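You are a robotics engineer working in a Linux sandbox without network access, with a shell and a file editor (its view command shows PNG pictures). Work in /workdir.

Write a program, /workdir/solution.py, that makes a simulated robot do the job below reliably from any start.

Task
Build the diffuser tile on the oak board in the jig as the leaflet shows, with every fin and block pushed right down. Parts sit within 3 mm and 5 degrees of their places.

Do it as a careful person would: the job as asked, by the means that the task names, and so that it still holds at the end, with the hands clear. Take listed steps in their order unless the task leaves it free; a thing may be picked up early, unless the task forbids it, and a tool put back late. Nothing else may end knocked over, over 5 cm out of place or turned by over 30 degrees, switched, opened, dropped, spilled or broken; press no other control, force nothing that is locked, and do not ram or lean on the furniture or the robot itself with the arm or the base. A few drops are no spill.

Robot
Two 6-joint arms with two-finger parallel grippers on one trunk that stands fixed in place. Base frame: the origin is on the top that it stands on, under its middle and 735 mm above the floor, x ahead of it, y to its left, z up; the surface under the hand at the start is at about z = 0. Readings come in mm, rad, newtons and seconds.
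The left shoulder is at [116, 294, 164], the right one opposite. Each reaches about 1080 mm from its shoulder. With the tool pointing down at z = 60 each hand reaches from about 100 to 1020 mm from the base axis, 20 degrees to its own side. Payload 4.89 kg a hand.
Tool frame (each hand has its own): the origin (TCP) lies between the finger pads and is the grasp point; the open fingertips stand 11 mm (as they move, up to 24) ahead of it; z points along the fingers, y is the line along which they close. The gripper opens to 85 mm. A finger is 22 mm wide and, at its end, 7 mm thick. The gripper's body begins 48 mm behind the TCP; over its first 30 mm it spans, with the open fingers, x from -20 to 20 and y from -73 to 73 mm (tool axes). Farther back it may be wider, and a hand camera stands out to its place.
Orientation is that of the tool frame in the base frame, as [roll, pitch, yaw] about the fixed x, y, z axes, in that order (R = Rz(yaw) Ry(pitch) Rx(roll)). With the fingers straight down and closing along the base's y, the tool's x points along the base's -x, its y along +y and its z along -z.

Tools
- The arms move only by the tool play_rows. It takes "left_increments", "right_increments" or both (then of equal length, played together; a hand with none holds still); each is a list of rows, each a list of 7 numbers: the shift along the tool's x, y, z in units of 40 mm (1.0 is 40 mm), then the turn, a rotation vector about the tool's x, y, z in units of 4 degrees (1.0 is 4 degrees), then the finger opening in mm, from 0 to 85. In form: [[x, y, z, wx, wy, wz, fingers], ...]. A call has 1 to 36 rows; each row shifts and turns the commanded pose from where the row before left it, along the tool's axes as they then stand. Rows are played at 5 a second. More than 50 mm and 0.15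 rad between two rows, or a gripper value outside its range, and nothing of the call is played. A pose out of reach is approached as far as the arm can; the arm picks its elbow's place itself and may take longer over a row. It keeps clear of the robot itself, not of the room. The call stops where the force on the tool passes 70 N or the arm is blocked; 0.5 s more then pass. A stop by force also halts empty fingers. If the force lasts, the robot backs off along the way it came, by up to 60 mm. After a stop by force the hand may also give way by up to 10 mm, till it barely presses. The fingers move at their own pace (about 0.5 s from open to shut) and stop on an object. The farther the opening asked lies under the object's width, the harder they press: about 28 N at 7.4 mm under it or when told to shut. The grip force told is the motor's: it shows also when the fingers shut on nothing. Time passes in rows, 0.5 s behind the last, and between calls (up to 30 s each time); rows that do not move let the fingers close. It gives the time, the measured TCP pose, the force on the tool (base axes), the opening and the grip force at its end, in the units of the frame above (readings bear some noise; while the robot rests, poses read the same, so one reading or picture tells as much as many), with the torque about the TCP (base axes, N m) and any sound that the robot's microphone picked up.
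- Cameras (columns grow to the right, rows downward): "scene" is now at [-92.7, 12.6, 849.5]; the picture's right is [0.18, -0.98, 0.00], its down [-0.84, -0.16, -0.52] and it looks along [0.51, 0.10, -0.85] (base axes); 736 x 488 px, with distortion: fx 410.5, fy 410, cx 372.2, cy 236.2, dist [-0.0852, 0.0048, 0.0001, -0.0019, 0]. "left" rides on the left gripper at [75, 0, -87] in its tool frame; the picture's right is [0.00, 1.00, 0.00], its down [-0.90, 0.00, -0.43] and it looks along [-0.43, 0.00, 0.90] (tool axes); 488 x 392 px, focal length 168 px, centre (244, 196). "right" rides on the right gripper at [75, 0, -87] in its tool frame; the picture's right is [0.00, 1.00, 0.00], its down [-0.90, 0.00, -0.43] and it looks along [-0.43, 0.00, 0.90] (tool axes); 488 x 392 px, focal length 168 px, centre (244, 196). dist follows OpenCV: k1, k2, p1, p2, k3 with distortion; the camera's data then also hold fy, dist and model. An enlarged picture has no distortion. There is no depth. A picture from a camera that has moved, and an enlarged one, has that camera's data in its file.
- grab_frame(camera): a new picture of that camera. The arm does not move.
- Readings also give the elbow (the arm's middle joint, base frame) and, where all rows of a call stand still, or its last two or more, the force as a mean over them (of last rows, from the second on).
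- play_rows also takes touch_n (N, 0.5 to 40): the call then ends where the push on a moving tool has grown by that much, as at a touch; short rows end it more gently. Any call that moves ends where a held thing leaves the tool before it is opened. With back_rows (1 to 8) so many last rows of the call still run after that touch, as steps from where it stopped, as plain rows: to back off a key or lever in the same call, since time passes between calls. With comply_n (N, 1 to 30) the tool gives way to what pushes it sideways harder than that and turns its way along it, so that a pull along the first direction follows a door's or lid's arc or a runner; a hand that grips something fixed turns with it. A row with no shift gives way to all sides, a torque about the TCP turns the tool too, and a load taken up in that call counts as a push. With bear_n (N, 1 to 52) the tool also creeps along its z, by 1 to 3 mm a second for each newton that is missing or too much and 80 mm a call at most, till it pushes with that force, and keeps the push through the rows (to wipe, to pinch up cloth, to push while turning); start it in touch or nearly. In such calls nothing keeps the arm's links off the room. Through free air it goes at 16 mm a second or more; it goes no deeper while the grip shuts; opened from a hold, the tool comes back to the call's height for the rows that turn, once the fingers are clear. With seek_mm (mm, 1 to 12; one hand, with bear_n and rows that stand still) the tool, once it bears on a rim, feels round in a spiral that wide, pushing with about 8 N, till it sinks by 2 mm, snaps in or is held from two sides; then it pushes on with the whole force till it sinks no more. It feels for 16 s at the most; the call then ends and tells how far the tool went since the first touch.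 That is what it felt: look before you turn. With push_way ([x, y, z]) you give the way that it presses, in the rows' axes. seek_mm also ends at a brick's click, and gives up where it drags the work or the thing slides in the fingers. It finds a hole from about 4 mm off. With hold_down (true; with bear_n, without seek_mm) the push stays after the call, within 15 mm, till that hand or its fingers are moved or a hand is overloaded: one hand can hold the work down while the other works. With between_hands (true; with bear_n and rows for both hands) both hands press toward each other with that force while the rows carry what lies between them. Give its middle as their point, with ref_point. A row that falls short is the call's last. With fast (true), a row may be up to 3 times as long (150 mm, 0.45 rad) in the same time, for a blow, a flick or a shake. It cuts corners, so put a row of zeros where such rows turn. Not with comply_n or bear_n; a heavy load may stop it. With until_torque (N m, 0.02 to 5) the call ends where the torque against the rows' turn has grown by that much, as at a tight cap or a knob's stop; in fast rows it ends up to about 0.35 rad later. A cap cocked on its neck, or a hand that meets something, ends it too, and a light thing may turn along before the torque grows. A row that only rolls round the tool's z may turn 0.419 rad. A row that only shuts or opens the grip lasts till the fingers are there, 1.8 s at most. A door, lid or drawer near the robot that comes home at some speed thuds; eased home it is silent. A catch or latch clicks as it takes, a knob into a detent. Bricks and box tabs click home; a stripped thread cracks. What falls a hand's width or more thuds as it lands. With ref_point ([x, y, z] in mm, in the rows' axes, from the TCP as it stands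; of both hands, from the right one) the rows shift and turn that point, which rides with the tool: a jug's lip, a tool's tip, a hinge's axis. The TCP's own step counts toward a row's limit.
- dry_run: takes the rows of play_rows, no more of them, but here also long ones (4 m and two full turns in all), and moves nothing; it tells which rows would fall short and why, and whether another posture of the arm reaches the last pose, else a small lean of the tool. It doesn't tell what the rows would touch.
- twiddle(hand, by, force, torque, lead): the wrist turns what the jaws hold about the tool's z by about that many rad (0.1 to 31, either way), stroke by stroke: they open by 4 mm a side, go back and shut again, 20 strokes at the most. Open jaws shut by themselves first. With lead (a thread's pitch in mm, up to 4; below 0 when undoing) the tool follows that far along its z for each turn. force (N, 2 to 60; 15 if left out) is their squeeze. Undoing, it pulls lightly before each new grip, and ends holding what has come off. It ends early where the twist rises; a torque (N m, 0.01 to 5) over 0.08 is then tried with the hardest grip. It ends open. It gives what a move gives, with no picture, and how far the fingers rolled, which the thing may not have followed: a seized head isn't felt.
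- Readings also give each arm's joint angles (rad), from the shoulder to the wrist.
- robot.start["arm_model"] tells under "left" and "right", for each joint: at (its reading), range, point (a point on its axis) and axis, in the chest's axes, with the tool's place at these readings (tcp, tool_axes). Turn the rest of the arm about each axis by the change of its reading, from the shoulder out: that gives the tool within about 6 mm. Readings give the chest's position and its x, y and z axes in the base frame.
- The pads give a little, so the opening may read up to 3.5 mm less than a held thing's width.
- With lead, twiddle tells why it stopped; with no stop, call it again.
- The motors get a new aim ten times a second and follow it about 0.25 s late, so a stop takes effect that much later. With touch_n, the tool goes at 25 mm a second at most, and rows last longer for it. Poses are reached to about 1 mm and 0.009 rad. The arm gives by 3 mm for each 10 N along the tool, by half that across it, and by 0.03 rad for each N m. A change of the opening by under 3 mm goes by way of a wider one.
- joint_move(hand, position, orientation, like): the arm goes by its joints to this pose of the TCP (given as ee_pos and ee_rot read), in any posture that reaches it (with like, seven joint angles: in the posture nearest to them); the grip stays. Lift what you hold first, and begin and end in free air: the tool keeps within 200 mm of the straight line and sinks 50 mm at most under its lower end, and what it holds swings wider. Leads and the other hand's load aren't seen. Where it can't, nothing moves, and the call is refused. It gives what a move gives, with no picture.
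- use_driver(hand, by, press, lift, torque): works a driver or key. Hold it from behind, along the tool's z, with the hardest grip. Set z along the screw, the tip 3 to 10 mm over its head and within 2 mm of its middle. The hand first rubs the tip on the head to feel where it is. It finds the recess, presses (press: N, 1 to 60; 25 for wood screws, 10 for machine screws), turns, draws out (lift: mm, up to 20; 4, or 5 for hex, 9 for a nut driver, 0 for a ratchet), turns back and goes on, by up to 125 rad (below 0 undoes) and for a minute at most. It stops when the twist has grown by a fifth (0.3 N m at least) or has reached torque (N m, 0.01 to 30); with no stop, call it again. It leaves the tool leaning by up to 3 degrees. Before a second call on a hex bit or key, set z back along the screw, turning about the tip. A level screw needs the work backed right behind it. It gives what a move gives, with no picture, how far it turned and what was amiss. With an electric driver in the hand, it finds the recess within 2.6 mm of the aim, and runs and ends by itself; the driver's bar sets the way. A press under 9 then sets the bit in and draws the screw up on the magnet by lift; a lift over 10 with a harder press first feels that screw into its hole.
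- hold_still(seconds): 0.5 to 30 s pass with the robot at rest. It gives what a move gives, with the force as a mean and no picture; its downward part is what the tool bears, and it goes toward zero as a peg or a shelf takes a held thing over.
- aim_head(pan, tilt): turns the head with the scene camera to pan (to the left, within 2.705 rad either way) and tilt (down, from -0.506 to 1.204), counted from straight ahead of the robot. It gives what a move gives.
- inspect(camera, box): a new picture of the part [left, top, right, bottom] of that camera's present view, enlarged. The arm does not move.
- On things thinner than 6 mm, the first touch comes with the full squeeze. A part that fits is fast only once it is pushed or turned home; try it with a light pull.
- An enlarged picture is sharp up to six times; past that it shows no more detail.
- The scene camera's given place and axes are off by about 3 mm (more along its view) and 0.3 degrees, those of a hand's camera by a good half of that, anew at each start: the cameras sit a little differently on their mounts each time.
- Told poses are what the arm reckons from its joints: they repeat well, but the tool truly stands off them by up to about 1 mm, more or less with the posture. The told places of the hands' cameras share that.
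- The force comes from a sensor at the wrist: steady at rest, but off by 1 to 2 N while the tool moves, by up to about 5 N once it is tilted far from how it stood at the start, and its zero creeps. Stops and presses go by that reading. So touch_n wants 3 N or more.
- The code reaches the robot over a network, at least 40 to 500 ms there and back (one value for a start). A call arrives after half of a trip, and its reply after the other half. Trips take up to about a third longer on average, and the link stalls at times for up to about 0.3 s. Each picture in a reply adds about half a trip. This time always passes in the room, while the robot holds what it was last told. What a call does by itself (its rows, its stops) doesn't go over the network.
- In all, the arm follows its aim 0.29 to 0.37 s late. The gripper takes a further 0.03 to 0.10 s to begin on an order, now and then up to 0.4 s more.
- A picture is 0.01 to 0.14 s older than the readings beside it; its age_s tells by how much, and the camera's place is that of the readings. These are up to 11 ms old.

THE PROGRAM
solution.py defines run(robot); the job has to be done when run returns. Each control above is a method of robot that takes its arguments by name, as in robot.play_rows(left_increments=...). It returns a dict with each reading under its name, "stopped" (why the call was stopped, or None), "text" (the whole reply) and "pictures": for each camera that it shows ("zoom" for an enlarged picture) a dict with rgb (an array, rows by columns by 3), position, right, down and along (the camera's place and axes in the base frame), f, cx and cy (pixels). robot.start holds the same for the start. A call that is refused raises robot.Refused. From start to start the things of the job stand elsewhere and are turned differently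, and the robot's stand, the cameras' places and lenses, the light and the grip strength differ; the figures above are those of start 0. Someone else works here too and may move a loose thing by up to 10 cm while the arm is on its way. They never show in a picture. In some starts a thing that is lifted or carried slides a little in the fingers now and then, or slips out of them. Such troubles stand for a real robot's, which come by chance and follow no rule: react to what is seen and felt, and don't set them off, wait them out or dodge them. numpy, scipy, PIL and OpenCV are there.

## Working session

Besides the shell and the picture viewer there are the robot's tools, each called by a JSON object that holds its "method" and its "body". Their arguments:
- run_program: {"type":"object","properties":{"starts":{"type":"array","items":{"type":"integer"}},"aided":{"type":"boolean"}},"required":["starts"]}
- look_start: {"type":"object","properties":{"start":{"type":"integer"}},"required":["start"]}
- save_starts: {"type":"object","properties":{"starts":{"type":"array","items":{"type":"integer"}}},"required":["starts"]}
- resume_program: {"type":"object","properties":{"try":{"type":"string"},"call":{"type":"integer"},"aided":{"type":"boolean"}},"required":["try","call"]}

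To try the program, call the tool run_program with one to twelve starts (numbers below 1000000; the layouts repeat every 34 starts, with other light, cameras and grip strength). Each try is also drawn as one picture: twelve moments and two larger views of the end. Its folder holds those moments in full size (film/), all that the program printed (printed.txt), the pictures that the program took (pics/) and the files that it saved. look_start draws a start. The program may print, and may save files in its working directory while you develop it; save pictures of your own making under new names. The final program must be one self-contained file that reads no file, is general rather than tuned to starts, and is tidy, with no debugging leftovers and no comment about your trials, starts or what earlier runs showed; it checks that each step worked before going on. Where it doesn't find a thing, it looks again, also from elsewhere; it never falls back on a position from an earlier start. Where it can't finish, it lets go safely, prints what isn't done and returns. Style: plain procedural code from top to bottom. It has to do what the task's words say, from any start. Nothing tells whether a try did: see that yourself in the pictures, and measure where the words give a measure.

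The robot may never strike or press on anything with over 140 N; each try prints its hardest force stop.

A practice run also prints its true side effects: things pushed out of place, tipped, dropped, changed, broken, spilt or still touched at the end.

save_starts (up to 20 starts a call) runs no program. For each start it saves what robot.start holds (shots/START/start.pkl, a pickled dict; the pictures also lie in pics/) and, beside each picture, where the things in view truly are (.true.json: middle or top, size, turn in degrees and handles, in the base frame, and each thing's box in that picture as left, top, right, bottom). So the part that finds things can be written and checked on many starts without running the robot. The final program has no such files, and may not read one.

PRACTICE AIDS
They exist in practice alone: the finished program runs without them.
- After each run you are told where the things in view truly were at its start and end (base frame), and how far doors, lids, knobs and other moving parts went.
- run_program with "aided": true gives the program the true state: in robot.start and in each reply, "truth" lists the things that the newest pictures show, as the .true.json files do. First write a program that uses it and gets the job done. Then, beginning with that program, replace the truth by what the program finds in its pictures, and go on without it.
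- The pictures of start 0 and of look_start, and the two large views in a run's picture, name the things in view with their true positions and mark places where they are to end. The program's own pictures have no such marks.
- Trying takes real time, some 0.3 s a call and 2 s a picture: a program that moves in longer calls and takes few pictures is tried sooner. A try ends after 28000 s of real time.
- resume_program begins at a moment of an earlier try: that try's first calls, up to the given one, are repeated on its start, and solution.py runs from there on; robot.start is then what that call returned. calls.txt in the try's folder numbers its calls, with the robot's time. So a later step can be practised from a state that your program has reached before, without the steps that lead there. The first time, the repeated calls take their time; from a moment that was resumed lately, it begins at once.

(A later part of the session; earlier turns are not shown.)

```bash
cd /workdir && wc -l src/*.py && cat src/00_head.py src/10_arm.py src/20_motion.py
```

```text
   79 src/00_head.py
  119 src/10_arm.py
  130 src/20_motion.py
  209 src/30_vision.py
  172 src/40_survey.py
  343 src/50_job.py
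 1052 total
"""Builds the diffuser tile: birch fins, walnut fins, then the blocks row by row from the back.

Lengths are in mm and angles in rad. A pose is a 4 x 4 matrix, in the base frame unless it is said otherwise.
The board's own x runs along its grooves to the right, and its y to the back, as the leaflet shows it.
"""
import itertools
from types import SimpleNamespace as Record

import cv2
import numpy as np
from scipy.optimize import least_squares
from scipy.spatial.transform import Rotation

ROWS = {"back": ("teal", "yellow", "red"), "middle": ("yellow", "red", "teal"), "front": ("red", "teal", "yellow")}
SIZE = {"birch": (167, 6, 46), "walnut": (167, 6, 40), "yellow": (40, 40, 26), "teal": (40, 40, 46), "red": (40, 40, 64)}
FINS, BLOCKS = ("birch", "walnut"), ("yellow", "teal", "red")
PITCH, BOARD_TOP, LATTICE_TOP, GROOVE_DEPTH = 47, 18, 58, 6
RACK_PITCH, RACK_FLOOR = 36, 6


class Setback(Exception):
    """A step did not work."""


# ---------------------------------------------------------------- geometry

DOWN = np.diag([-1.0, 1.0, -1.0, 1.0])


def shift(x, y, z):
    pose = np.eye(4)
    pose[:3, 3] = x, y, z
    return pose


def turn(x, y, z):
    pose = np.eye(4)
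    pose[:3, :3] = Rotation.from_rotvec([x, y, z]).as_matrix()
    return pose


def spot(x, y, z, yaw):
    return shift(x, y, z) @ turn(0, 0, yaw)


def inverse(pose):
    return np.linalg.inv(pose)


def carry(pose, points):
    return points @ pose[:3, :3].T + pose[:3, 3]


def twist(pose):
    return Rotation.from_matrix(pose[:3, :3]).as_rotvec()


def yaw_of(pose):
    return np.arctan2(pose[1, 0], pose[0, 0])


def distance(a, b):
    return np.linalg.norm(a[:2, 3] - b[:2, 3])


def between(a, b, share):
    step = inverse(a) @ b
    return a @ shift(*share * step[:3, 3]) @ turn(*share * twist(step))


def grid(*axes):
    return np.stack(np.meshgrid(*axes, indexing="ij"), -1).reshape(-1, len(axes)).astype(float)


def box(length, width, height):
    """The corners of a box whose origin is the middle of its underside."""
    return grid([-length / 2, length / 2], [-width / 2, width / 2], [0, height])


# ---------------------------------------------------------------- the arms and the room they need
# A posture is (heading, reach, height, pitch, lean, roll): the wrist's place in the arm's plane and its three angles.

SIDE = {"left": 1, "right": -1}
OTHER = {"left": "right", "right": "left"}
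UPPER_ARM, FOREARM, WRIST_LINK, WRIST_OFFSET, HAND = 425, 392, 100, 134, 242
ROOM_BEHIND, AMPLE = -340, 50
LEAFLET = np.array([[x, y, z] for x in (-210, 210) for y, z in ((-97, 0), (54, 265), (97, 0))], float)
WAYS = np.vstack([np.delete(grid(*[(-1, 0, 1)] * 3), 13, 0), grid((-1, 0, 1), [-0.87], [0.495]), [[0, 0.987, 0.16]]])
WAYS /= np.linalg.norm(WAYS, axis=1, keepdims=True)
POST = np.vstack([grid([0], [0], (10, 35), [52]), grid([0], [0], [70], [32]),
                  grid(np.linspace(-115, 56, 12), (-16, 16), [100], [19]),
                  np.linspace((-10, 0, 125, 27), (-145, 0, 720, 27), 24), [(-135, 0, 780, 70), (-100, 0, 850, 75)]])


def shoulder(hand):
    return np.array([60.0, 420.0 * SIDE[hand], 164.0])


def fingertip(opening):
    """How far the fingertips stand ahead of the TCP."""
    return np.interp(opening, (0, 28, 40, 60, 85), (24, 23.7, 22.5, 19, 11))


def posture_of(hand, tool):
    x, y, z = tool[:3, 3] - HAND * tool[:3, 2] - shoulder(hand)
    reach = np.sqrt(max(x * x + y * y - WRIST_OFFSET ** 2, 1))
    heading = (np.arctan2(y, x) + SIDE[hand] * np.arctan2(WRIST_OFFSET, reach) + np.pi) % (2 * np.pi) - np.pi
    angles = Rotation.from_matrix((turn(0, 0, -heading) @ tool @ DOWN)[:3, :3]).as_euler("YXZ")
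    return np.array([heading, reach, z, *angles])


def skeleton(hand, postures):
    """For many postures: points along the arm, the tool's poses, and whether the joints allow them."""
    heading, reach, height, pitch, lean, roll = postures.T
    out, rise = reach - WRIST_LINK * np.cos(pitch), height + WRIST_LINK * np.sin(pitch)
    elbow = np.arccos(np.clip((out ** 2 + rise ** 2 - UPPER_ARM ** 2 - FOREARM ** 2) / (2 * UPPER_ARM * FOREARM), -1, 1))
    lift = np.arctan2(out, rise) - np.arctan2(FOREARM * np.sin(elbow), UPPER_ARM + FOREARM * np.cos(elbow))
    joints = np.stack([heading, lift, elbow, lift + elbow - pitch, lean, roll], 1)
    allowed = ((joints > (-2.9, -1.6, 0.1, -1.1, -1.1, -3.03)) & (joints < (2.9, 1.9, 2.8, 4.7, 1.1, 3.03))).all(1)
    plane = Rotation.from_rotvec(np.outer(heading, (0, 0, 1)))
    knee = UPPER_ARM * np.sin(lift), UPPER_ARM * np.cos(lift)
    stations = [(0, 0, 0), (0, 0, 142), (*knee, 138), (*knee, 7), (out, rise, 7), (out, rise, WRIST_OFFSET),
                (reach, height, WRIST_OFFSET)]
    points = [shoulder(hand) + plane.apply(np.stack(np.broadcast_arrays(d, -SIDE[hand] * n, z, heading)[:3], 1))
              for d, z, n in stations]
    tools = np.tile(np.eye(4), (len(postures), 1, 1))
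    tools[:, :3, :3] = (plane * Rotation.from_euler("YXZ", postures[:, 3:])).as_matrix() @ DOWN[:3, :3]
    tools[:, :3, 3] = points[-1] + HAND * tools[:, :3, 2]
    return points, tools, allowed


def hand_balls(opening, load):
    """Balls (x, y, z, radius) in the tool's frame that fill the hand and what it holds."""
    tip, side = fingertip(opening), opening / 2
    balls = [grid((-7, 0, 7), (-side - 4, side + 4), (tip - 4, tip - 12), [5]),
             grid((-6, 6), (-side - 5, side + 5), (tip - 22, tip - 32), [7]),
             grid([0], (-side - 12, side + 12), [tip - 52], [18]), grid([0], (-50, 50), [-66], [24]),
             grid([0], [0], (-88, -125, -165, -205), [42]), [(80, 0, -98, 30)]]
    if load:
        length, width, height = SIZE[load.part.kind]
        points = grid(np.linspace(-length / 2, length / 2, 7), (-width / 2, width / 2), (0, height))
        balls.append(np.c_[carry(load.pose, points), np.full(len(points), 2)])
    return np.vstack(balls)


def arm_balls(hand, postures, opening, load=None):
    """Centres and radii of balls that fill the arm; the first TRUNK_BALLS are its shoulder and upper arm."""
    points, tools, allowed = skeleton(hand, postures)
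    links = ((2, 64), (8, 54), (3, 60), (8, 44), (3, 48), (2, 48))
    centres = [a + (b - a) * (k + 1) / count for a, b, (count, _) in zip(points, points[1:], links) for k in range(count)]
    radii = [radius for count, radius in links for _ in range(count)]
    held = hand_balls(opening, load)
    carried = np.einsum("nij,mj->nmi", tools[:, :3, :3], held[:, :3]) + tools[:, None, :3, 3]
    return np.concatenate([np.stack(centres, 1), carried], 1), np.r_[radii, held[:, 3]], allowed


TRUNK_BALLS, LINK_BALLS = 10, 26


def pedestal(hand):
    return grid(*shoulder(hand)[:2, None], (20, 65, 115, 164), [72])


def standing_balls(job, hand):
    centres, radii, _ = arm_balls(hand, posture_of(hand, job.aim[hand])[None], job.opening[hand])
    return np.c_[centres[0], radii]


def ball_gaps(centres, radii, others, other_radii):
    apart = np.linalg.norm(centres[:, :, None] - others[..., None, :, :], axis=-1)
    return (apart - radii[:, None] - other_radii).min((1, 2))


def clearance(job, hand, postures, opening, load=None, skip=None, alone=False):
    """The least gap around the arm in each posture, up to AMPLE; with alone, the other arm is left out."""
    centres, radii, allowed = arm_balls(hand, postures, opening, load)
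    gaps = np.minimum(np.minimum(centres[..., 2], centres[..., 0] - ROOM_BEHIND) - radii, AMPLE)
    all_radii = np.broadcast_to(radii, gaps.shape)
    for thing in job.fixtures + job.parts:
        if thing is not skip and not (load and thing is load.part):
            local = carry(inverse(thing.pose), centres)
            near = (np.abs(local) < np.abs(thing.corners).max(0) + radii[:, None] + AMPLE).all(-1)
            outside = (local[near] @ WAYS.T - (thing.corners @ WAYS.T).max(0)).max(1)
            gaps[near] = np.minimum(gaps[near], outside - all_radii[near])
    robot = [POST, pedestal(OTHER[hand])] + ([] if alone else [standing_balls(job, OTHER[hand]) + (0, 0, 0, 15)])
    robot, own = np.vstack(robot), pedestal(hand)
    hand_part = centres[:, LINK_BALLS - 2:], radii[LINK_BALLS - 2:]
    gaps = np.min([gaps.min(1), ball_gaps(centres, radii, robot[:, :3], robot[:, 3]),
                   ball_gaps(*hand_part, own[:, :3], own[:, 3] + 10),
                   ball_gaps(*hand_part, centres[:, :TRUNK_BALLS], radii[:TRUNK_BALLS] + 10)], 0)
    return np.where(allowed, gaps, -AMPLE)


def room_for(job, hand, tools, opening, **options):
    """The least gap over these poses of the tool, once the other arm has made way."""
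    return clearance(job, hand, np.array([posture_of(hand, tool) for tool in tools]), opening, alone=True, **options).min()


# ---------------------------------------------------------------- moving

def tool_pose(reading, hand):
    pose = shift(*reading[hand + "_ee_pos"])
    pose[:3, :3] = Rotation.from_euler("xyz", reading[hand + "_ee_rot"]).as_matrix()
    return pose


def play(job, hand, tools, **options):
    """Plays the poses as rows. Returns whether a touch ended them; any other stop is a setback."""
    for first in range(0, len(tools), 36):
        batch = [job.aim[hand], *tools[first:first + 36]]
        steps = [inverse(a) @ b for a, b in zip(batch, batch[1:])]
        rows = [np.r_[step[:3, 3] / 40, np.degrees(twist(step)) / 4, job.opening[hand]].tolist() for step in steps]
        job.reading = job.robot.play_rows(**{hand + "_increments": rows}, **options)
        reached, stopped = tool_pose(job.reading, hand), job.reading["stopped"]
        astray = np.linalg.norm(reached[:3, 3] - batch[-1][:3, 3]) > 12
        job.aim[hand] = reached if stopped or astray else batch[-1]
        if stopped and "as much as was asked" in stopped:
            return True
        if stopped:
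            raise Setback(stopped)
    return False


def straight(job, hand, goal, stride=30, **options):
    step = inverse(job.aim[hand]) @ goal
    count = int(max(np.linalg.norm(step[:3, 3]) / stride, np.linalg.norm(twist(step)) / 0.12)) + 1
    return play(job, hand, [between(job.aim[hand], goal, (k + 1) / count) for k in range(count)], **options)


def set_fingers(job, hand, opening):
    if opening != job.opening[hand]:
        job.opening[hand] = opening
        play(job, hand, [job.aim[hand]] * 3)


def settle(job, hand, goal):
    """Goes the last short way to a pose in free air, and corrects the aim by what the arm reports."""
    for _ in range(3):
        if not np.allclose(job.aim[hand], goal, atol=1e-4):
            straight(job, hand, goal)
        reached = tool_pose(job.reading, hand)
        job.aim[hand] = between(goal, reached, 0.7)
        if np.abs(reached - goal)[:3, 3].max() < 0.8 and np.linalg.norm(twist(inverse(goal) @ reached)) < 0.012:
            return


def leg(a, b, stride):
    """Postures from a to b, so close that no part of the hand goes much over stride from one to the next."""
    swing, reach, height, pitch, lean, roll = b - a
    travel = np.linalg.norm([swing * (max(a[1], b[1]) + WRIST_OFFSET), reach, height]) + HAND * np.hypot(pitch, lean)
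    count = int(max(travel, 320 * (abs(swing + roll) + np.hypot(pitch, lean))) / stride) + 1
    return a + (b - a) * np.arange(1, count + 1)[:, None] / count


def stopovers(start, goal):
    """Postures to try on the way: above both ends at growing heights, then others at random."""
    for rise, end in itertools.product((0, 30, 70, 130, 220), (start, goal)):
        yield np.r_[end[:2], max(min(start[2], 400), min(goal[2], 400)) + rise, end[3:]]
    chance = np.random.default_rng(0)
    for attempt in range(900):
        share = np.clip(chance.uniform(-0.4, 1.4, 6), 0, 1)
        spread = np.array([0.5, 150, 150, 0.15, 0.15, 0.5]) * min(0.2 + attempt / 200, 1.3)
        yield start + (goal - start) * share + chance.normal(0, spread) + (0, 0, 50, 0, 0, 0)


def route(job, hand, goal):
    """Poses that lead the hand to a posture without touching anything, or None."""
    def gaps(*postures):
        return clearance(job, hand, np.vstack(postures), job.opening[hand], job.load[hand])

    def free(a, b):
        found = gaps(a, leg(a, b, 15))
        along = np.arange(len(found)) / 2
        return (found >= np.minimum(np.minimum(found[0] + along, found[-1] + along[::-1]) - 2, 10)).all()

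    def poses(stops):
        return list(skeleton(hand, np.vstack([np.vstack([leg(a, b, 42), b]) for a, b in zip(stops, stops[1:])]))[1])

    start = posture_of(hand, job.aim[hand])
    if gaps(goal)[0] <= 0:
        return None
    if free(start, goal):
        return poses([start, goal])
    sides = [[start]], [[goal]]
    for stop in stopovers(start, goal):
        if gaps(stop)[0] > 10:
            joined = []
            for ways in sides:
                nearest = sorted(ways, key=lambda way: 12 * len(way) + len(leg(way[-1], stop, 42)))[:3]
                way = next((way for way in nearest if free(way[-1], stop)), None)
                if way:
                    ways.append(way + [stop])
                    joined.append(ways[-1])
            if len(joined) == 2:
                return poses(joined[0] + joined[1][-2::-1])
    return None


def make_way(job, hand, postures):
    """Stands the other arm upright, facing so that this one has room for these postures."""
    other = OTHER[hand]
    centres, radii, _ = arm_balls(hand, postures, 85)
    now = posture_of(other, job.aim[other])

    def gap(posture):
        balls, sizes, _ = arm_balls(other, posture[None], 85)
        return min(ball_gaps(centres, radii, balls[0], sizes).min(), 70)

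    if now[2] > 650 and gap(now) >= 70:
        return
    stands = [np.array([now[0] + swing, reach, 716, 0, 0, 0]) for swing in np.arange(-12, 13) / 4 for reach in (170, 280)]
    for stand in sorted(stands, key=lambda s: 10 * abs(s[0] - now[0]) + s[1] / 100 - gap(s)):
        if clearance(job, other, leg(np.r_[now[0], stand[1:]], stand, 20), 85, alone=True).min() > 5:
            tools = route(job, other, stand)
            if tools is not None:
                play(job, other, tools)
                return


def travel(job, hand, goal):
    """Takes the hand through free air to a pose."""
    tools = route(job, hand, posture_of(hand, goal))
    if tools is None:
        raise Setback("no free way")
    play(job, hand, tools)
    settle(job, hand, goal)
```

```bash
cd /workdir && cat src/30_vision.py src/40_survey.py
```

```text
# ---------------------------------------------------------------- seeing

MOUNT = np.array([[0, -0.9026, -0.4305, 75], [1, 0, 0, 0], [0, -0.4305, 0.9026, -86.6], [0, 0, 0, 1]])
UNSEEN, UNKNOWN, TABLE, CARD, WOOD = range(5)
SHADE = {"birch": WOOD, "walnut": WOOD, "yellow": 5, "teal": 6, "red": 7}
TABLE_TINT = np.array([0.81, 1.0, 1.2])


def project(view, points, mount=None):
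    local = carry(inverse(view.tool @ (view.mount if mount is None else mount)), points)
    return local[..., :2] * (view.f / np.maximum(local[..., 2:], 1)) + view.centre


def table_tint(rgb):
    """The camera's colour cast, judged by the blue table; None where too little of it shows."""
    pixels = rgb.reshape(-1, 3) + 4.0
    blue = pixels[(pixels[:, 2] > 1.13 * pixels[:, 0]) & (pixels[:, 2] > 1.03 * pixels[:, 1]) & (pixels[:, 2] > 60)]
    return np.median(blue / blue[:, 1:2], 0) / TABLE_TINT if len(blue) > 8000 else None


def shades(rgb, tint):
    smooth = cv2.GaussianBlur(((rgb + 4.0) / tint / 255).astype(np.float32), (0, 0), 0.7)
    hue, strength, light = cv2.split(cv2.cvtColor(smooth, cv2.COLOR_RGB2HSV))
    hue = (hue + 60) % 360 - 60
    rules = ((UNKNOWN, light < 0.07), (CARD, (strength < 0.15) & (light > 0.5)),
             (TABLE, (hue > 200) & (hue < 235) & (strength > 0.18)),
             (SHADE["teal"], (hue > 160) & (hue <= 200) & (strength > 0.24)),
             (SHADE["red"], (hue > -30) & (hue < 14) & (strength > 0.25)),
             (SHADE["yellow"], (hue > 38.5) & (hue < 60) & (strength > 0.55)),
             (WOOD, (hue > 0) & (hue < 50) & (strength > 0.15)))
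    return np.select([rule for _, rule in rules], [shade for shade, _ in rules], UNKNOWN).astype(np.uint8)


def look(job, hand, window=None):
    """A picture from a hand's camera, with each pixel sorted by colour and the robot blanked out."""
    if window:
        picture = job.robot.inspect(camera=hand, box=list(window))["pictures"]["zoom"]
    else:
        picture = job.robot.grab_frame(camera=hand)["pictures"][hand]
    rgb = np.asarray(picture["rgb"])
    tint = None if window else table_tint(rgb)
    if tint is not None:
        job.tints[hand].append(tint)
    view = Record(rgb=rgb, tool=tool_pose(job.reading, hand), mount=job.mount[hand], f=picture["f"],
                  centre=np.array([picture["cx"], picture["cy"]]) - 0.5,
                  shades=shades(rgb, np.median(job.tints[hand] or [np.ones(3)], 0)))
    rows, columns = np.indices(rgb.shape[:2])
    across, down = np.abs(columns - view.centre[0]) / view.f, (rows - view.centre[1]) / view.f
    view.shades[(down > 0.06) & ((across > (job.reading[hand + "_width"] / 2 - 2) / 135) | (down > 0.55))] = UNSEEN
    camera = view.tool @ view.mount
    for ball in np.vstack([standing_balls(job, hand)[:LINK_BALLS - 2], standing_balls(job, OTHER[hand]),
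                           *map(pedestal, SIDE)]):
        if carry(inverse(camera), ball[:3])[2] > 1.5 * ball[3]:
            blank(view, ball[:3] + WAYS * ball[3] * 0.9)
    return view


def blank(view, corners):
    outline = cv2.convexHull(np.clip(project(view, corners), -9000, 9000).astype(np.int32))
    cv2.fillConvexPoly(view.shades, outline, UNSEEN)


def shades_at(views, points):
    found = []
    for view in views:
        pixel = np.clip(project(view, points) + 1.5, 0, np.array(view.shades.shape[::-1]) + 1).astype(int)
        found.append(np.pad(view.shades, 1)[pixel[..., 1], pixel[..., 0]])
    return np.array(found)


def match(views, pattern, places):
    """How well a pattern fits at each (x, y, yaw): its inside has its colour, and some view sees past its outline."""
    def seen(points):
        cos, sin = np.cos(places[:, 2:]), np.sin(places[:, 2:])
        x, y, z = points.T
        return shades_at(views, np.stack(np.broadcast_arrays(places[:, :1] + cos * x - sin * y,
                                                             places[:, 1:2] + sin * x + cos * y, z), -1))

    inside, around = seen(pattern.inside), seen(pattern.around)
    filled = np.isin(inside, pattern.shades).sum(0) / np.maximum((inside != UNSEEN).sum(0), 1)
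    hollow = (inside == TABLE).any(0)
    free = np.where((around == TABLE).any(0), 1, 0.6 * ~np.isin(around, [UNSEEN, *pattern.shades]).all(0))
    return np.mean(filled * ~hollow, 1) * (1 - np.mean(hollow, 1)) * np.mean(free, 1)


def refine(views, pattern, place):
    """Climbs from a rough (x, y, yaw) to the best fit nearby."""
    steps = grid(*[np.arange(-2, 3)] * 3) * (1, 1, 1 / np.abs(pattern.around[:, :2]).max())
    for stride in pattern.stride * np.array([0.5, 0.35, 0.2, 0.1, 0.05]):
        places = place + steps * stride
        scores = match(views, pattern, places)
        place = places[scores.argmax()] if stride > 0.3 * pattern.stride else places[scores > scores.max() - 2e-3].mean(0)
    return Record(score=scores.max(), pose=spot(place[0], place[1], 0, place[2]))


def search(views, pattern, middle, extent, count=1):
    """The best separate fits of a pattern within extent (x, y) either way of a pose, the best first."""
    places = carry(middle, grid(*[np.arange(-half, half + 1, pattern.stride) for half in extent], [0])) * (1, 1, 0)
    core = shades_at(views, places[:, None] + ring(3 * pattern.stride, 3 * pattern.stride, pattern.inside[:, 2].mean(), 2))
    places = places[np.isin(core, pattern.shades).sum((0, 2)) > 0.12 * (core != UNSEEN).sum((0, 2))]
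    turns = np.arange(0, pattern.symmetry, 1.2 * pattern.stride / np.abs(pattern.around[:, :2]).max())
    scores = np.concatenate([match(views, pattern, places + (0, 0, yaw)) for yaw in turns])
    places = np.vstack([places + (0, 0, yaw) for yaw in turns])
    fits = []
    while len(fits) < 4 + 4 * count and np.any(scores > 0.05):
        rough = places[scores.argmax()]
        fits.append(refine(views, pattern, rough))
        alike = np.cos((places[:, 2] - rough[2]) * 2 * np.pi / pattern.symmetry) > 0
        scores[alike & (np.hypot(*(places - rough)[:, :2].T) < pattern.apart / 2)] = 0
    kept = []
    for fit in sorted(fits, key=lambda fit: -fit.score):
        if fit.score > pattern.least and all(distance(fit.pose, other.pose) > pattern.apart for other in kept):
            kept.append(fit)
    return kept[:count]


def ring(length, width, height, count):
    """Points along the four sides of a rectangle."""
    along = np.linspace(-0.4, 0.4, count)
    return np.vstack([grid(along * length, (-width / 2, width / 2), [height]),
                      grid((-length / 2, length / 2), along * width, [height])])


def leaflet_pattern():
    def on_card(across, up):
        x, share = grid(across, up).T
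        return np.c_[x, -97 + 151 * share, 265 * share]

    up = np.linspace(0.1, 0.95, 6)
    inside = np.vstack([ring(400, 175, 1, 5), on_card((-200, 200), up), on_card(np.linspace(-160, 160, 7), (0.05, 0.85, 0.95))])
    around = np.vstack([ring(445, 220, 0, 6), on_card((-222, 222), up), on_card(np.linspace(-190, 190, 7), (1.05, 1.2))])
    return Record(inside=inside, around=around, shades=[CARD], stride=24, symmetry=2 * np.pi, apart=330, least=0.25)


def board_pattern():
    return Record(inside=np.vstack([ring(182, 182, BOARD_TOP, 6), ring(90, 90, BOARD_TOP, 2)]),
                  around=np.vstack([ring(150, 204, BOARD_TOP, 6)[:12], ring(204, 150, BOARD_TOP, 6)[12:]]),
                  shades=[WOOD, SHADE["yellow"]], stride=10, symmetry=np.pi / 2, apart=100, least=0.72)


def rack_pattern():
    lanes = (np.arange(4) - 1.5) * RACK_PITCH
    inside = np.vstack([grid((-78, -60, -40, 0, 40, 60, 78), lanes, [36]), grid((-45, 0, 45), (-36, 0, 36), [RACK_FLOOR])])
    around = np.vstack([grid((-75, 75), (-72, -36, 0, 36, 72), (25, 42)), grid((-92, 92), lanes, [36]),
                        grid((-45, -15, 15, 45), (-76, 76), [10])])
    return Record(inside=inside, around=around, shades=[WOOD, SHADE["yellow"], SHADE["red"]], stride=8, symmetry=np.pi,
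                  apart=140, least=0.62)


def block_pattern(kind, size, gaps):
    """A block that takes up this length, width and height, probed at these gaps from its faces."""
    length, width, height = size
    inside = [ring(length - 2 * gap, width - 2 * gap, z, 3) for gap in gaps for z in (gap, height - gap)]
    around = [ring(length + 2 * gap, width + 2 * gap, z, 3) for gap in gaps for z in (0, height)]
    return Record(inside=np.vstack(inside), around=np.vstack(around), shades=[SHADE[kind]], stride=6,
                  symmetry=np.pi / 2 if length == width else np.pi, apart=38, least=0.25)


def fin_pattern(top):
    """A standing fin, told by the end at its -x, which overhangs the table."""
    end = np.array([-82, -80, -77, -64])
    return Record(inside=np.vstack([grid(end, (-2, -1, 1, 2), [top]), grid(np.linspace(-50, 80, 6), [0], [top])]),
                  around=np.vstack([grid(end, (-6, -4, 4, 6), [top]), grid((-90, -87, -85), (-1.5, 0, 1.5), [top])]),
                  shades=[WOOD, SHADE["yellow"], SHADE["red"]])


def outline(corners, spacing):
    """Points along a chain of corners, each paired with one just ahead of it."""
    pairs = []
    for a, b in zip(np.array(corners, float), np.array(corners[1:], float)):
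        count = max(3, round(np.linalg.norm(b - a) / spacing))
        pairs += [(a + (b - a) * share, a + (b - a) * (share + 0.01)) for share in np.arange(1, count + 1) / (count + 1)]
    return np.array(pairs)


def nearest_edges(view, pairs, reach, signed):
    """For pairs of pixels along edges: the sharpest step across each, its normal, and whether it is a clear one."""
    along = pairs[:, 1] - pairs[:, 0]
    along /= np.linalg.norm(along, axis=1, keepdims=True)
    normal = along[:, ::-1] * (-1, 1)
    offsets = np.arange(-reach - 1, reach + 1.1, 0.5)
    pixels = (pairs[:, :1] + normal[:, None] * offsets[:, None]).astype(np.float32)
    picture = cv2.GaussianBlur(view.rgb.astype(np.float32), (0, 0), 1.0)
    profile = np.mean([cv2.remap(picture, pixels + np.float32(aside * along[:, None]), None, cv2.INTER_LINEAR,
                                 borderMode=cv2.BORDER_REPLICATE) for aside in (-2, 0, 2)], 0)
    steps = profile[:, 2:] - profile[:, :-2]
    steps = steps.mean(2) if signed else np.linalg.norm(steps, axis=2) / np.sqrt(3)
    best = np.clip(steps.argmax(1), 1, steps.shape[1] - 2)
    before, peak, after = (steps[np.arange(len(best)), best + k] for k in (-1, 0, 1))
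    offset = offsets[best + 1] + 0.25 * (before - after) / np.minimum(before - 2 * peak + after, -1e-6)
    inside = ((pairs[:, 0] > reach + 3) & (pairs[:, 0] < np.array(picture.shape[1::-1]) - reach - 3)).all(1)
    return pairs[:, 0] + normal * offset[:, None], normal, inside & (peak > 1.5) & (peak >= before) & (peak >= after)


def fit_edges(views, pixels_of, numbers, stiffness, reaches, signed):
    """Adjusts numbers till the edges pixels_of(view, numbers) lie on the pictures' own; also gives how many then do."""
    expected = numbers.copy()

    def misses(trial):
        return [((pixels_of(view, trial)[:, 0] - found) * normal).sum(1) * clear
                for view, (found, normal, clear) in zip(views, edges)]

    for reach in reaches:
        edges = [nearest_edges(view, pixels_of(view, numbers), reach, signed) for view in views]
        numbers = least_squares(lambda trial: np.concatenate([*misses(trial), (trial - expected) * stiffness]),
                                numbers, loss="soft_l1", f_scale=reach / 6).x
    return numbers, np.mean([(np.abs(miss) < 1) & clear for miss, (_, _, clear) in zip(misses(numbers), edges)])


# ---------------------------------------------------------------- finding things

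SURVEY_HEIGHT, CLOSE_WINDOW = 480, (114, 50, 374, 259)
LANES = (np.arange(4) - 1.5) * PITCH


def new_part(kind, pose):
    return Record(kind=kind, pose=pose, corners=box(*SIZE[kind]), seen_from=None, misses=0)


def without(things, thing):
    return [other for other in things if other is not thing]


def hide_leaflets(job, views):
    for view, leaflet in itertools.product(views, job.leaflets):
        blank(view, carry(leaflet, LEAFLET))


def look_around(job):
    """Raises both hands where they stand and looks all round from there."""
    for hand in SIDE:
        straight(job, hand, shift(0, 0, max(SURVEY_HEIGHT - job.aim[hand][2, 3], 0)) @ job.aim[hand])
    views = []
    for hand in SIDE:
        stand = posture_of(hand, job.aim[hand])
        for roll in (2.9, 1.5, 0, -1.5):
            travel(job, hand, skeleton(hand, np.r_[stand[:5], roll][None])[1][0])
            views.append(look(job, hand))
    return views


def go(job, hand, goal, also=()):
    """Travels to a pose once the other arm is out of the way of it and of the poses in also."""
    ends = np.array([posture_of(hand, tool) for tool in (job.aim[hand], goal, *also)])
    make_way(job, hand, np.vstack([leg(ends[0], ends[1], 120), ends[1:]]))
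    travel(job, hand, goal)


def look_at(job, point, favourite, height=400):
    """A wide picture of a point on the table, from as nearly above it as a hand gets; None if neither does."""
    options = []
    for hand in SIDE:
        now = posture_of(hand, job.aim[hand])
        postures = grid(np.arange(-1.9, 2, 0.15), np.arange(270, 740, 75), [height + HAND - 164], [0], [0], (-1.5, 0, 1.5))
        tools = skeleton(hand, postures)[1]
        x, y, z = (inverse(tools @ MOUNT) @ np.r_[point, 1]).T[:3]
        cost = (np.linalg.norm((tools @ MOUNT)[:, :2, 3] - point[:2], axis=1) + 250 * (hand != favourite)
                + 15 * np.abs(postures[:, 5] - now[5]))
        framed = np.flatnonzero((np.abs(x) < 0.9 * z) & (y < -0.15 * z) & (y > -0.9 * z))
        framed = framed[np.argsort(cost[framed])][:60]
        if len(framed):
            options += [(cost[k], hand, tools[k]) for k in framed[clearance(job, hand, postures[framed], 85, alone=True) > 20]]
    for _, hand, tool in sorted(options, key=lambda option: option[0])[:4]:
        try:
            go(job, hand, tool)
        except Setback:
            continue
        return look(job, hand)
    return None


def find_fixtures(job, views):
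    """Finds the leaflets, the board and the racks with their fins; returns whether all of them are there."""
    table = shift(520, 0, 0), (680, 850)
    job.leaflets = [fit.pose for fit in search(views, leaflet_pattern(), *table, 2)]
    job.fixtures = [Record(pose=pose, corners=(LEAFLET[:, None] + 12 * WAYS).reshape(-1, 3)) for pose in job.leaflets]
    boards = search(views, board_pattern(), *table)
    if not boards or not job.leaflets:
        return False
    behind = np.mean(job.leaflets, 0)[:3, 3] - boards[0].pose[:3, 3]
    job.board = max((boards[0].pose @ turn(0, 0, k * np.pi / 2) for k in range(4)), key=lambda pose: pose[:3, 1] @ behind)
    racks = [fit.pose for fit in search(views, rack_pattern(), job.board, (450, 350), 2)]
    job.fixtures += [Record(pose=job.board, corners=box(222, 222, BOARD_TOP))]
    job.fixtures += [Record(pose=pose, corners=box(124, 128, 20)) for pose in racks]
    lanes = (np.arange(4) - 1.5) * RACK_PITCH
    racks.sort(key=lambda pose: -brightness(views, carry(pose, grid(np.linspace(-60, 60, 9), lanes, (30, 40)))))
    job.parts = [new_part(kind, pose @ shift(0, y, RACK_FLOOR)) for kind, pose in zip(FINS, racks) for y in lanes]
    return len(job.leaflets) == len(racks) == 2


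def brightness(views, points):
    levels = []
    for view in views:
        pixels = project(view, points[shades_at([view], points)[0] == WOOD]).round().astype(int)
        levels += list(view.rgb[pixels[:, 1], pixels[:, 0], 1])
    return np.median(levels or [0])


def find_blocks(job, views, middle, extent, gaps):
    """Brings what is known of the loose blocks up to date with what these pictures show around a pose."""
    for kind in BLOCKS:
        fits = search(views, block_pattern(kind, SIZE[kind], gaps), middle, extent, 6)
        fits = [fit for fit in fits if fit.score > 0.45 and in_work_area(job, fit.pose)]
        old = [part for part in job.parts if part.kind == kind]
        for part in old:
            bare = (shades_at(views, carry(part.pose, ring(24, 24, SIZE[kind][2] / 2, 2))) == TABLE).any(0).mean() > 0.6
            if bare or any(distance(part.pose, fit.pose) < 36 for fit in fits):
                job.parts = without(job.parts, part)
        job.parts += [new_part(kind, fit.pose) for fit in fits[:3]]


def find_fin(view, kind, guess):
    """The pose of a fin that stands near a guess whose -x is toward the camera; or None."""
    length, width, height = SIZE[kind]
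    places = carry(guess, grid(np.arange(-20, 21), np.arange(-12, 13), [0])) * (1, 1, 0) + (0, 0, yaw_of(guess))
    scores = match([view], fin_pattern(guess[2, 3] + height), places)
    if scores.max() < 0.6:
        return None
    x, y, yaw = places[scores > scores.max() - 0.01].mean(0)
    top = [(a * length / 2, b * width / 2, height) for a, b in ((-1, -1), (1, -1), (1, 1), (-1, 1), (-1, -1))]
    edges = np.vstack([outline(top, 4), outline(top[3:], 0.5)])

    def pose_of(numbers):
        return spot(x, y, guess[2, 3], yaw) @ spot(numbers[0] - 75, numbers[1], 0, numbers[2] / 80) @ shift(75, 0, 0)

    return pose_of(fit_edges([view], lambda view, numbers: project(view, carry(pose_of(numbers), edges)), np.zeros(3),
                             np.array([1, 3, 1]), (5, 3, 2), False)[0])


def in_work_area(job, pose):
    """Whether a place lies in front of the leaflets' backs, and off the board."""
    x, y, _ = (inverse(job.board) @ pose)[:3, 3]
    return y < 300 and max(abs(x), abs(y)) > 100


def survey(job):
    views = look_around(job)
    found = find_fixtures(job, views)
    for point in grid((500, 300, 700), (0, 250, -250), [0]):
        if not found:
            views += filter(None, [look_at(job, point, "left", SURVEY_HEIGHT)])
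            found = find_fixtures(job, views)
    if not found:
        raise Setback("the board, the racks and the leaflets were not all found")
    favourite = "left" if job.board[1, 3] > -60 else "right"
    for x in (-400, 0, 400):
        views += filter(None, [look_at(job, carry(job.board, np.array([x, -20, 0])), favourite)])
    if not find_fixtures(job, views):
        raise Setback("the board, the racks and the leaflets were not all found")
    hide_leaflets(job, views)
    job.views = views
    find_blocks(job, views, job.board, (780, 480), (4, 7))


def calibrate(job, hand):
    """Fits the board's place and the camera's mount together, to the grooves as seen from all round."""
    above = job.board @ shift(0, 0, 140) @ DOWN
    tools = [above @ turn(0, 0, k * np.pi / 4) for k in range(8)]
    tools = sorted((tool for tool in tools if room_for(job, hand, [tool], 85) > 10), key=lambda tool: posture_of(hand, tool)[5])
    views = []
    for tool in [tools[k] for k in np.linspace(0, len(tools) - 1, min(4, len(tools))).round().astype(int)]:
        go(job, hand, tool)
        views.append(look(job, hand, CLOSE_WINDOW))
    grooves = np.vstack([outline([(x, y + side, BOARD_TOP) for x, side in ((-84, -3.45), (84, -3.45), (84, 3.45), (-84, 3.45),
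                                                                           (-84, -3.45))], 11) for y in LANES])

    def poses(numbers):
        return job.board @ spot(*numbers[:3], numbers[3] / 100), MOUNT @ shift(*numbers[4:7]) @ turn(*numbers[7:] / 200)

    def pixels_of(view, numbers):
        board, mount = poses(numbers)
        return project(view, carry(board, grooves), mount)

    numbers, share = fit_edges(views, pixels_of, np.zeros(10), np.r_[0, 0, 0.5, 0, [0.2] * 6], (16, 12, 8, 5, 3, 3), True)
    if len(views) < 3 or share < 0.5:
        raise Setback("the grooves were not made out")
    job.board, job.mount[hand] = poses(numbers)
    job.board[2, 3] += np.clip(press(job, hand, job.board @ shift(0, 0, BOARD_TOP), 12), -2, 2)
    straight(job, hand, raised(job.aim[hand], 80))
```

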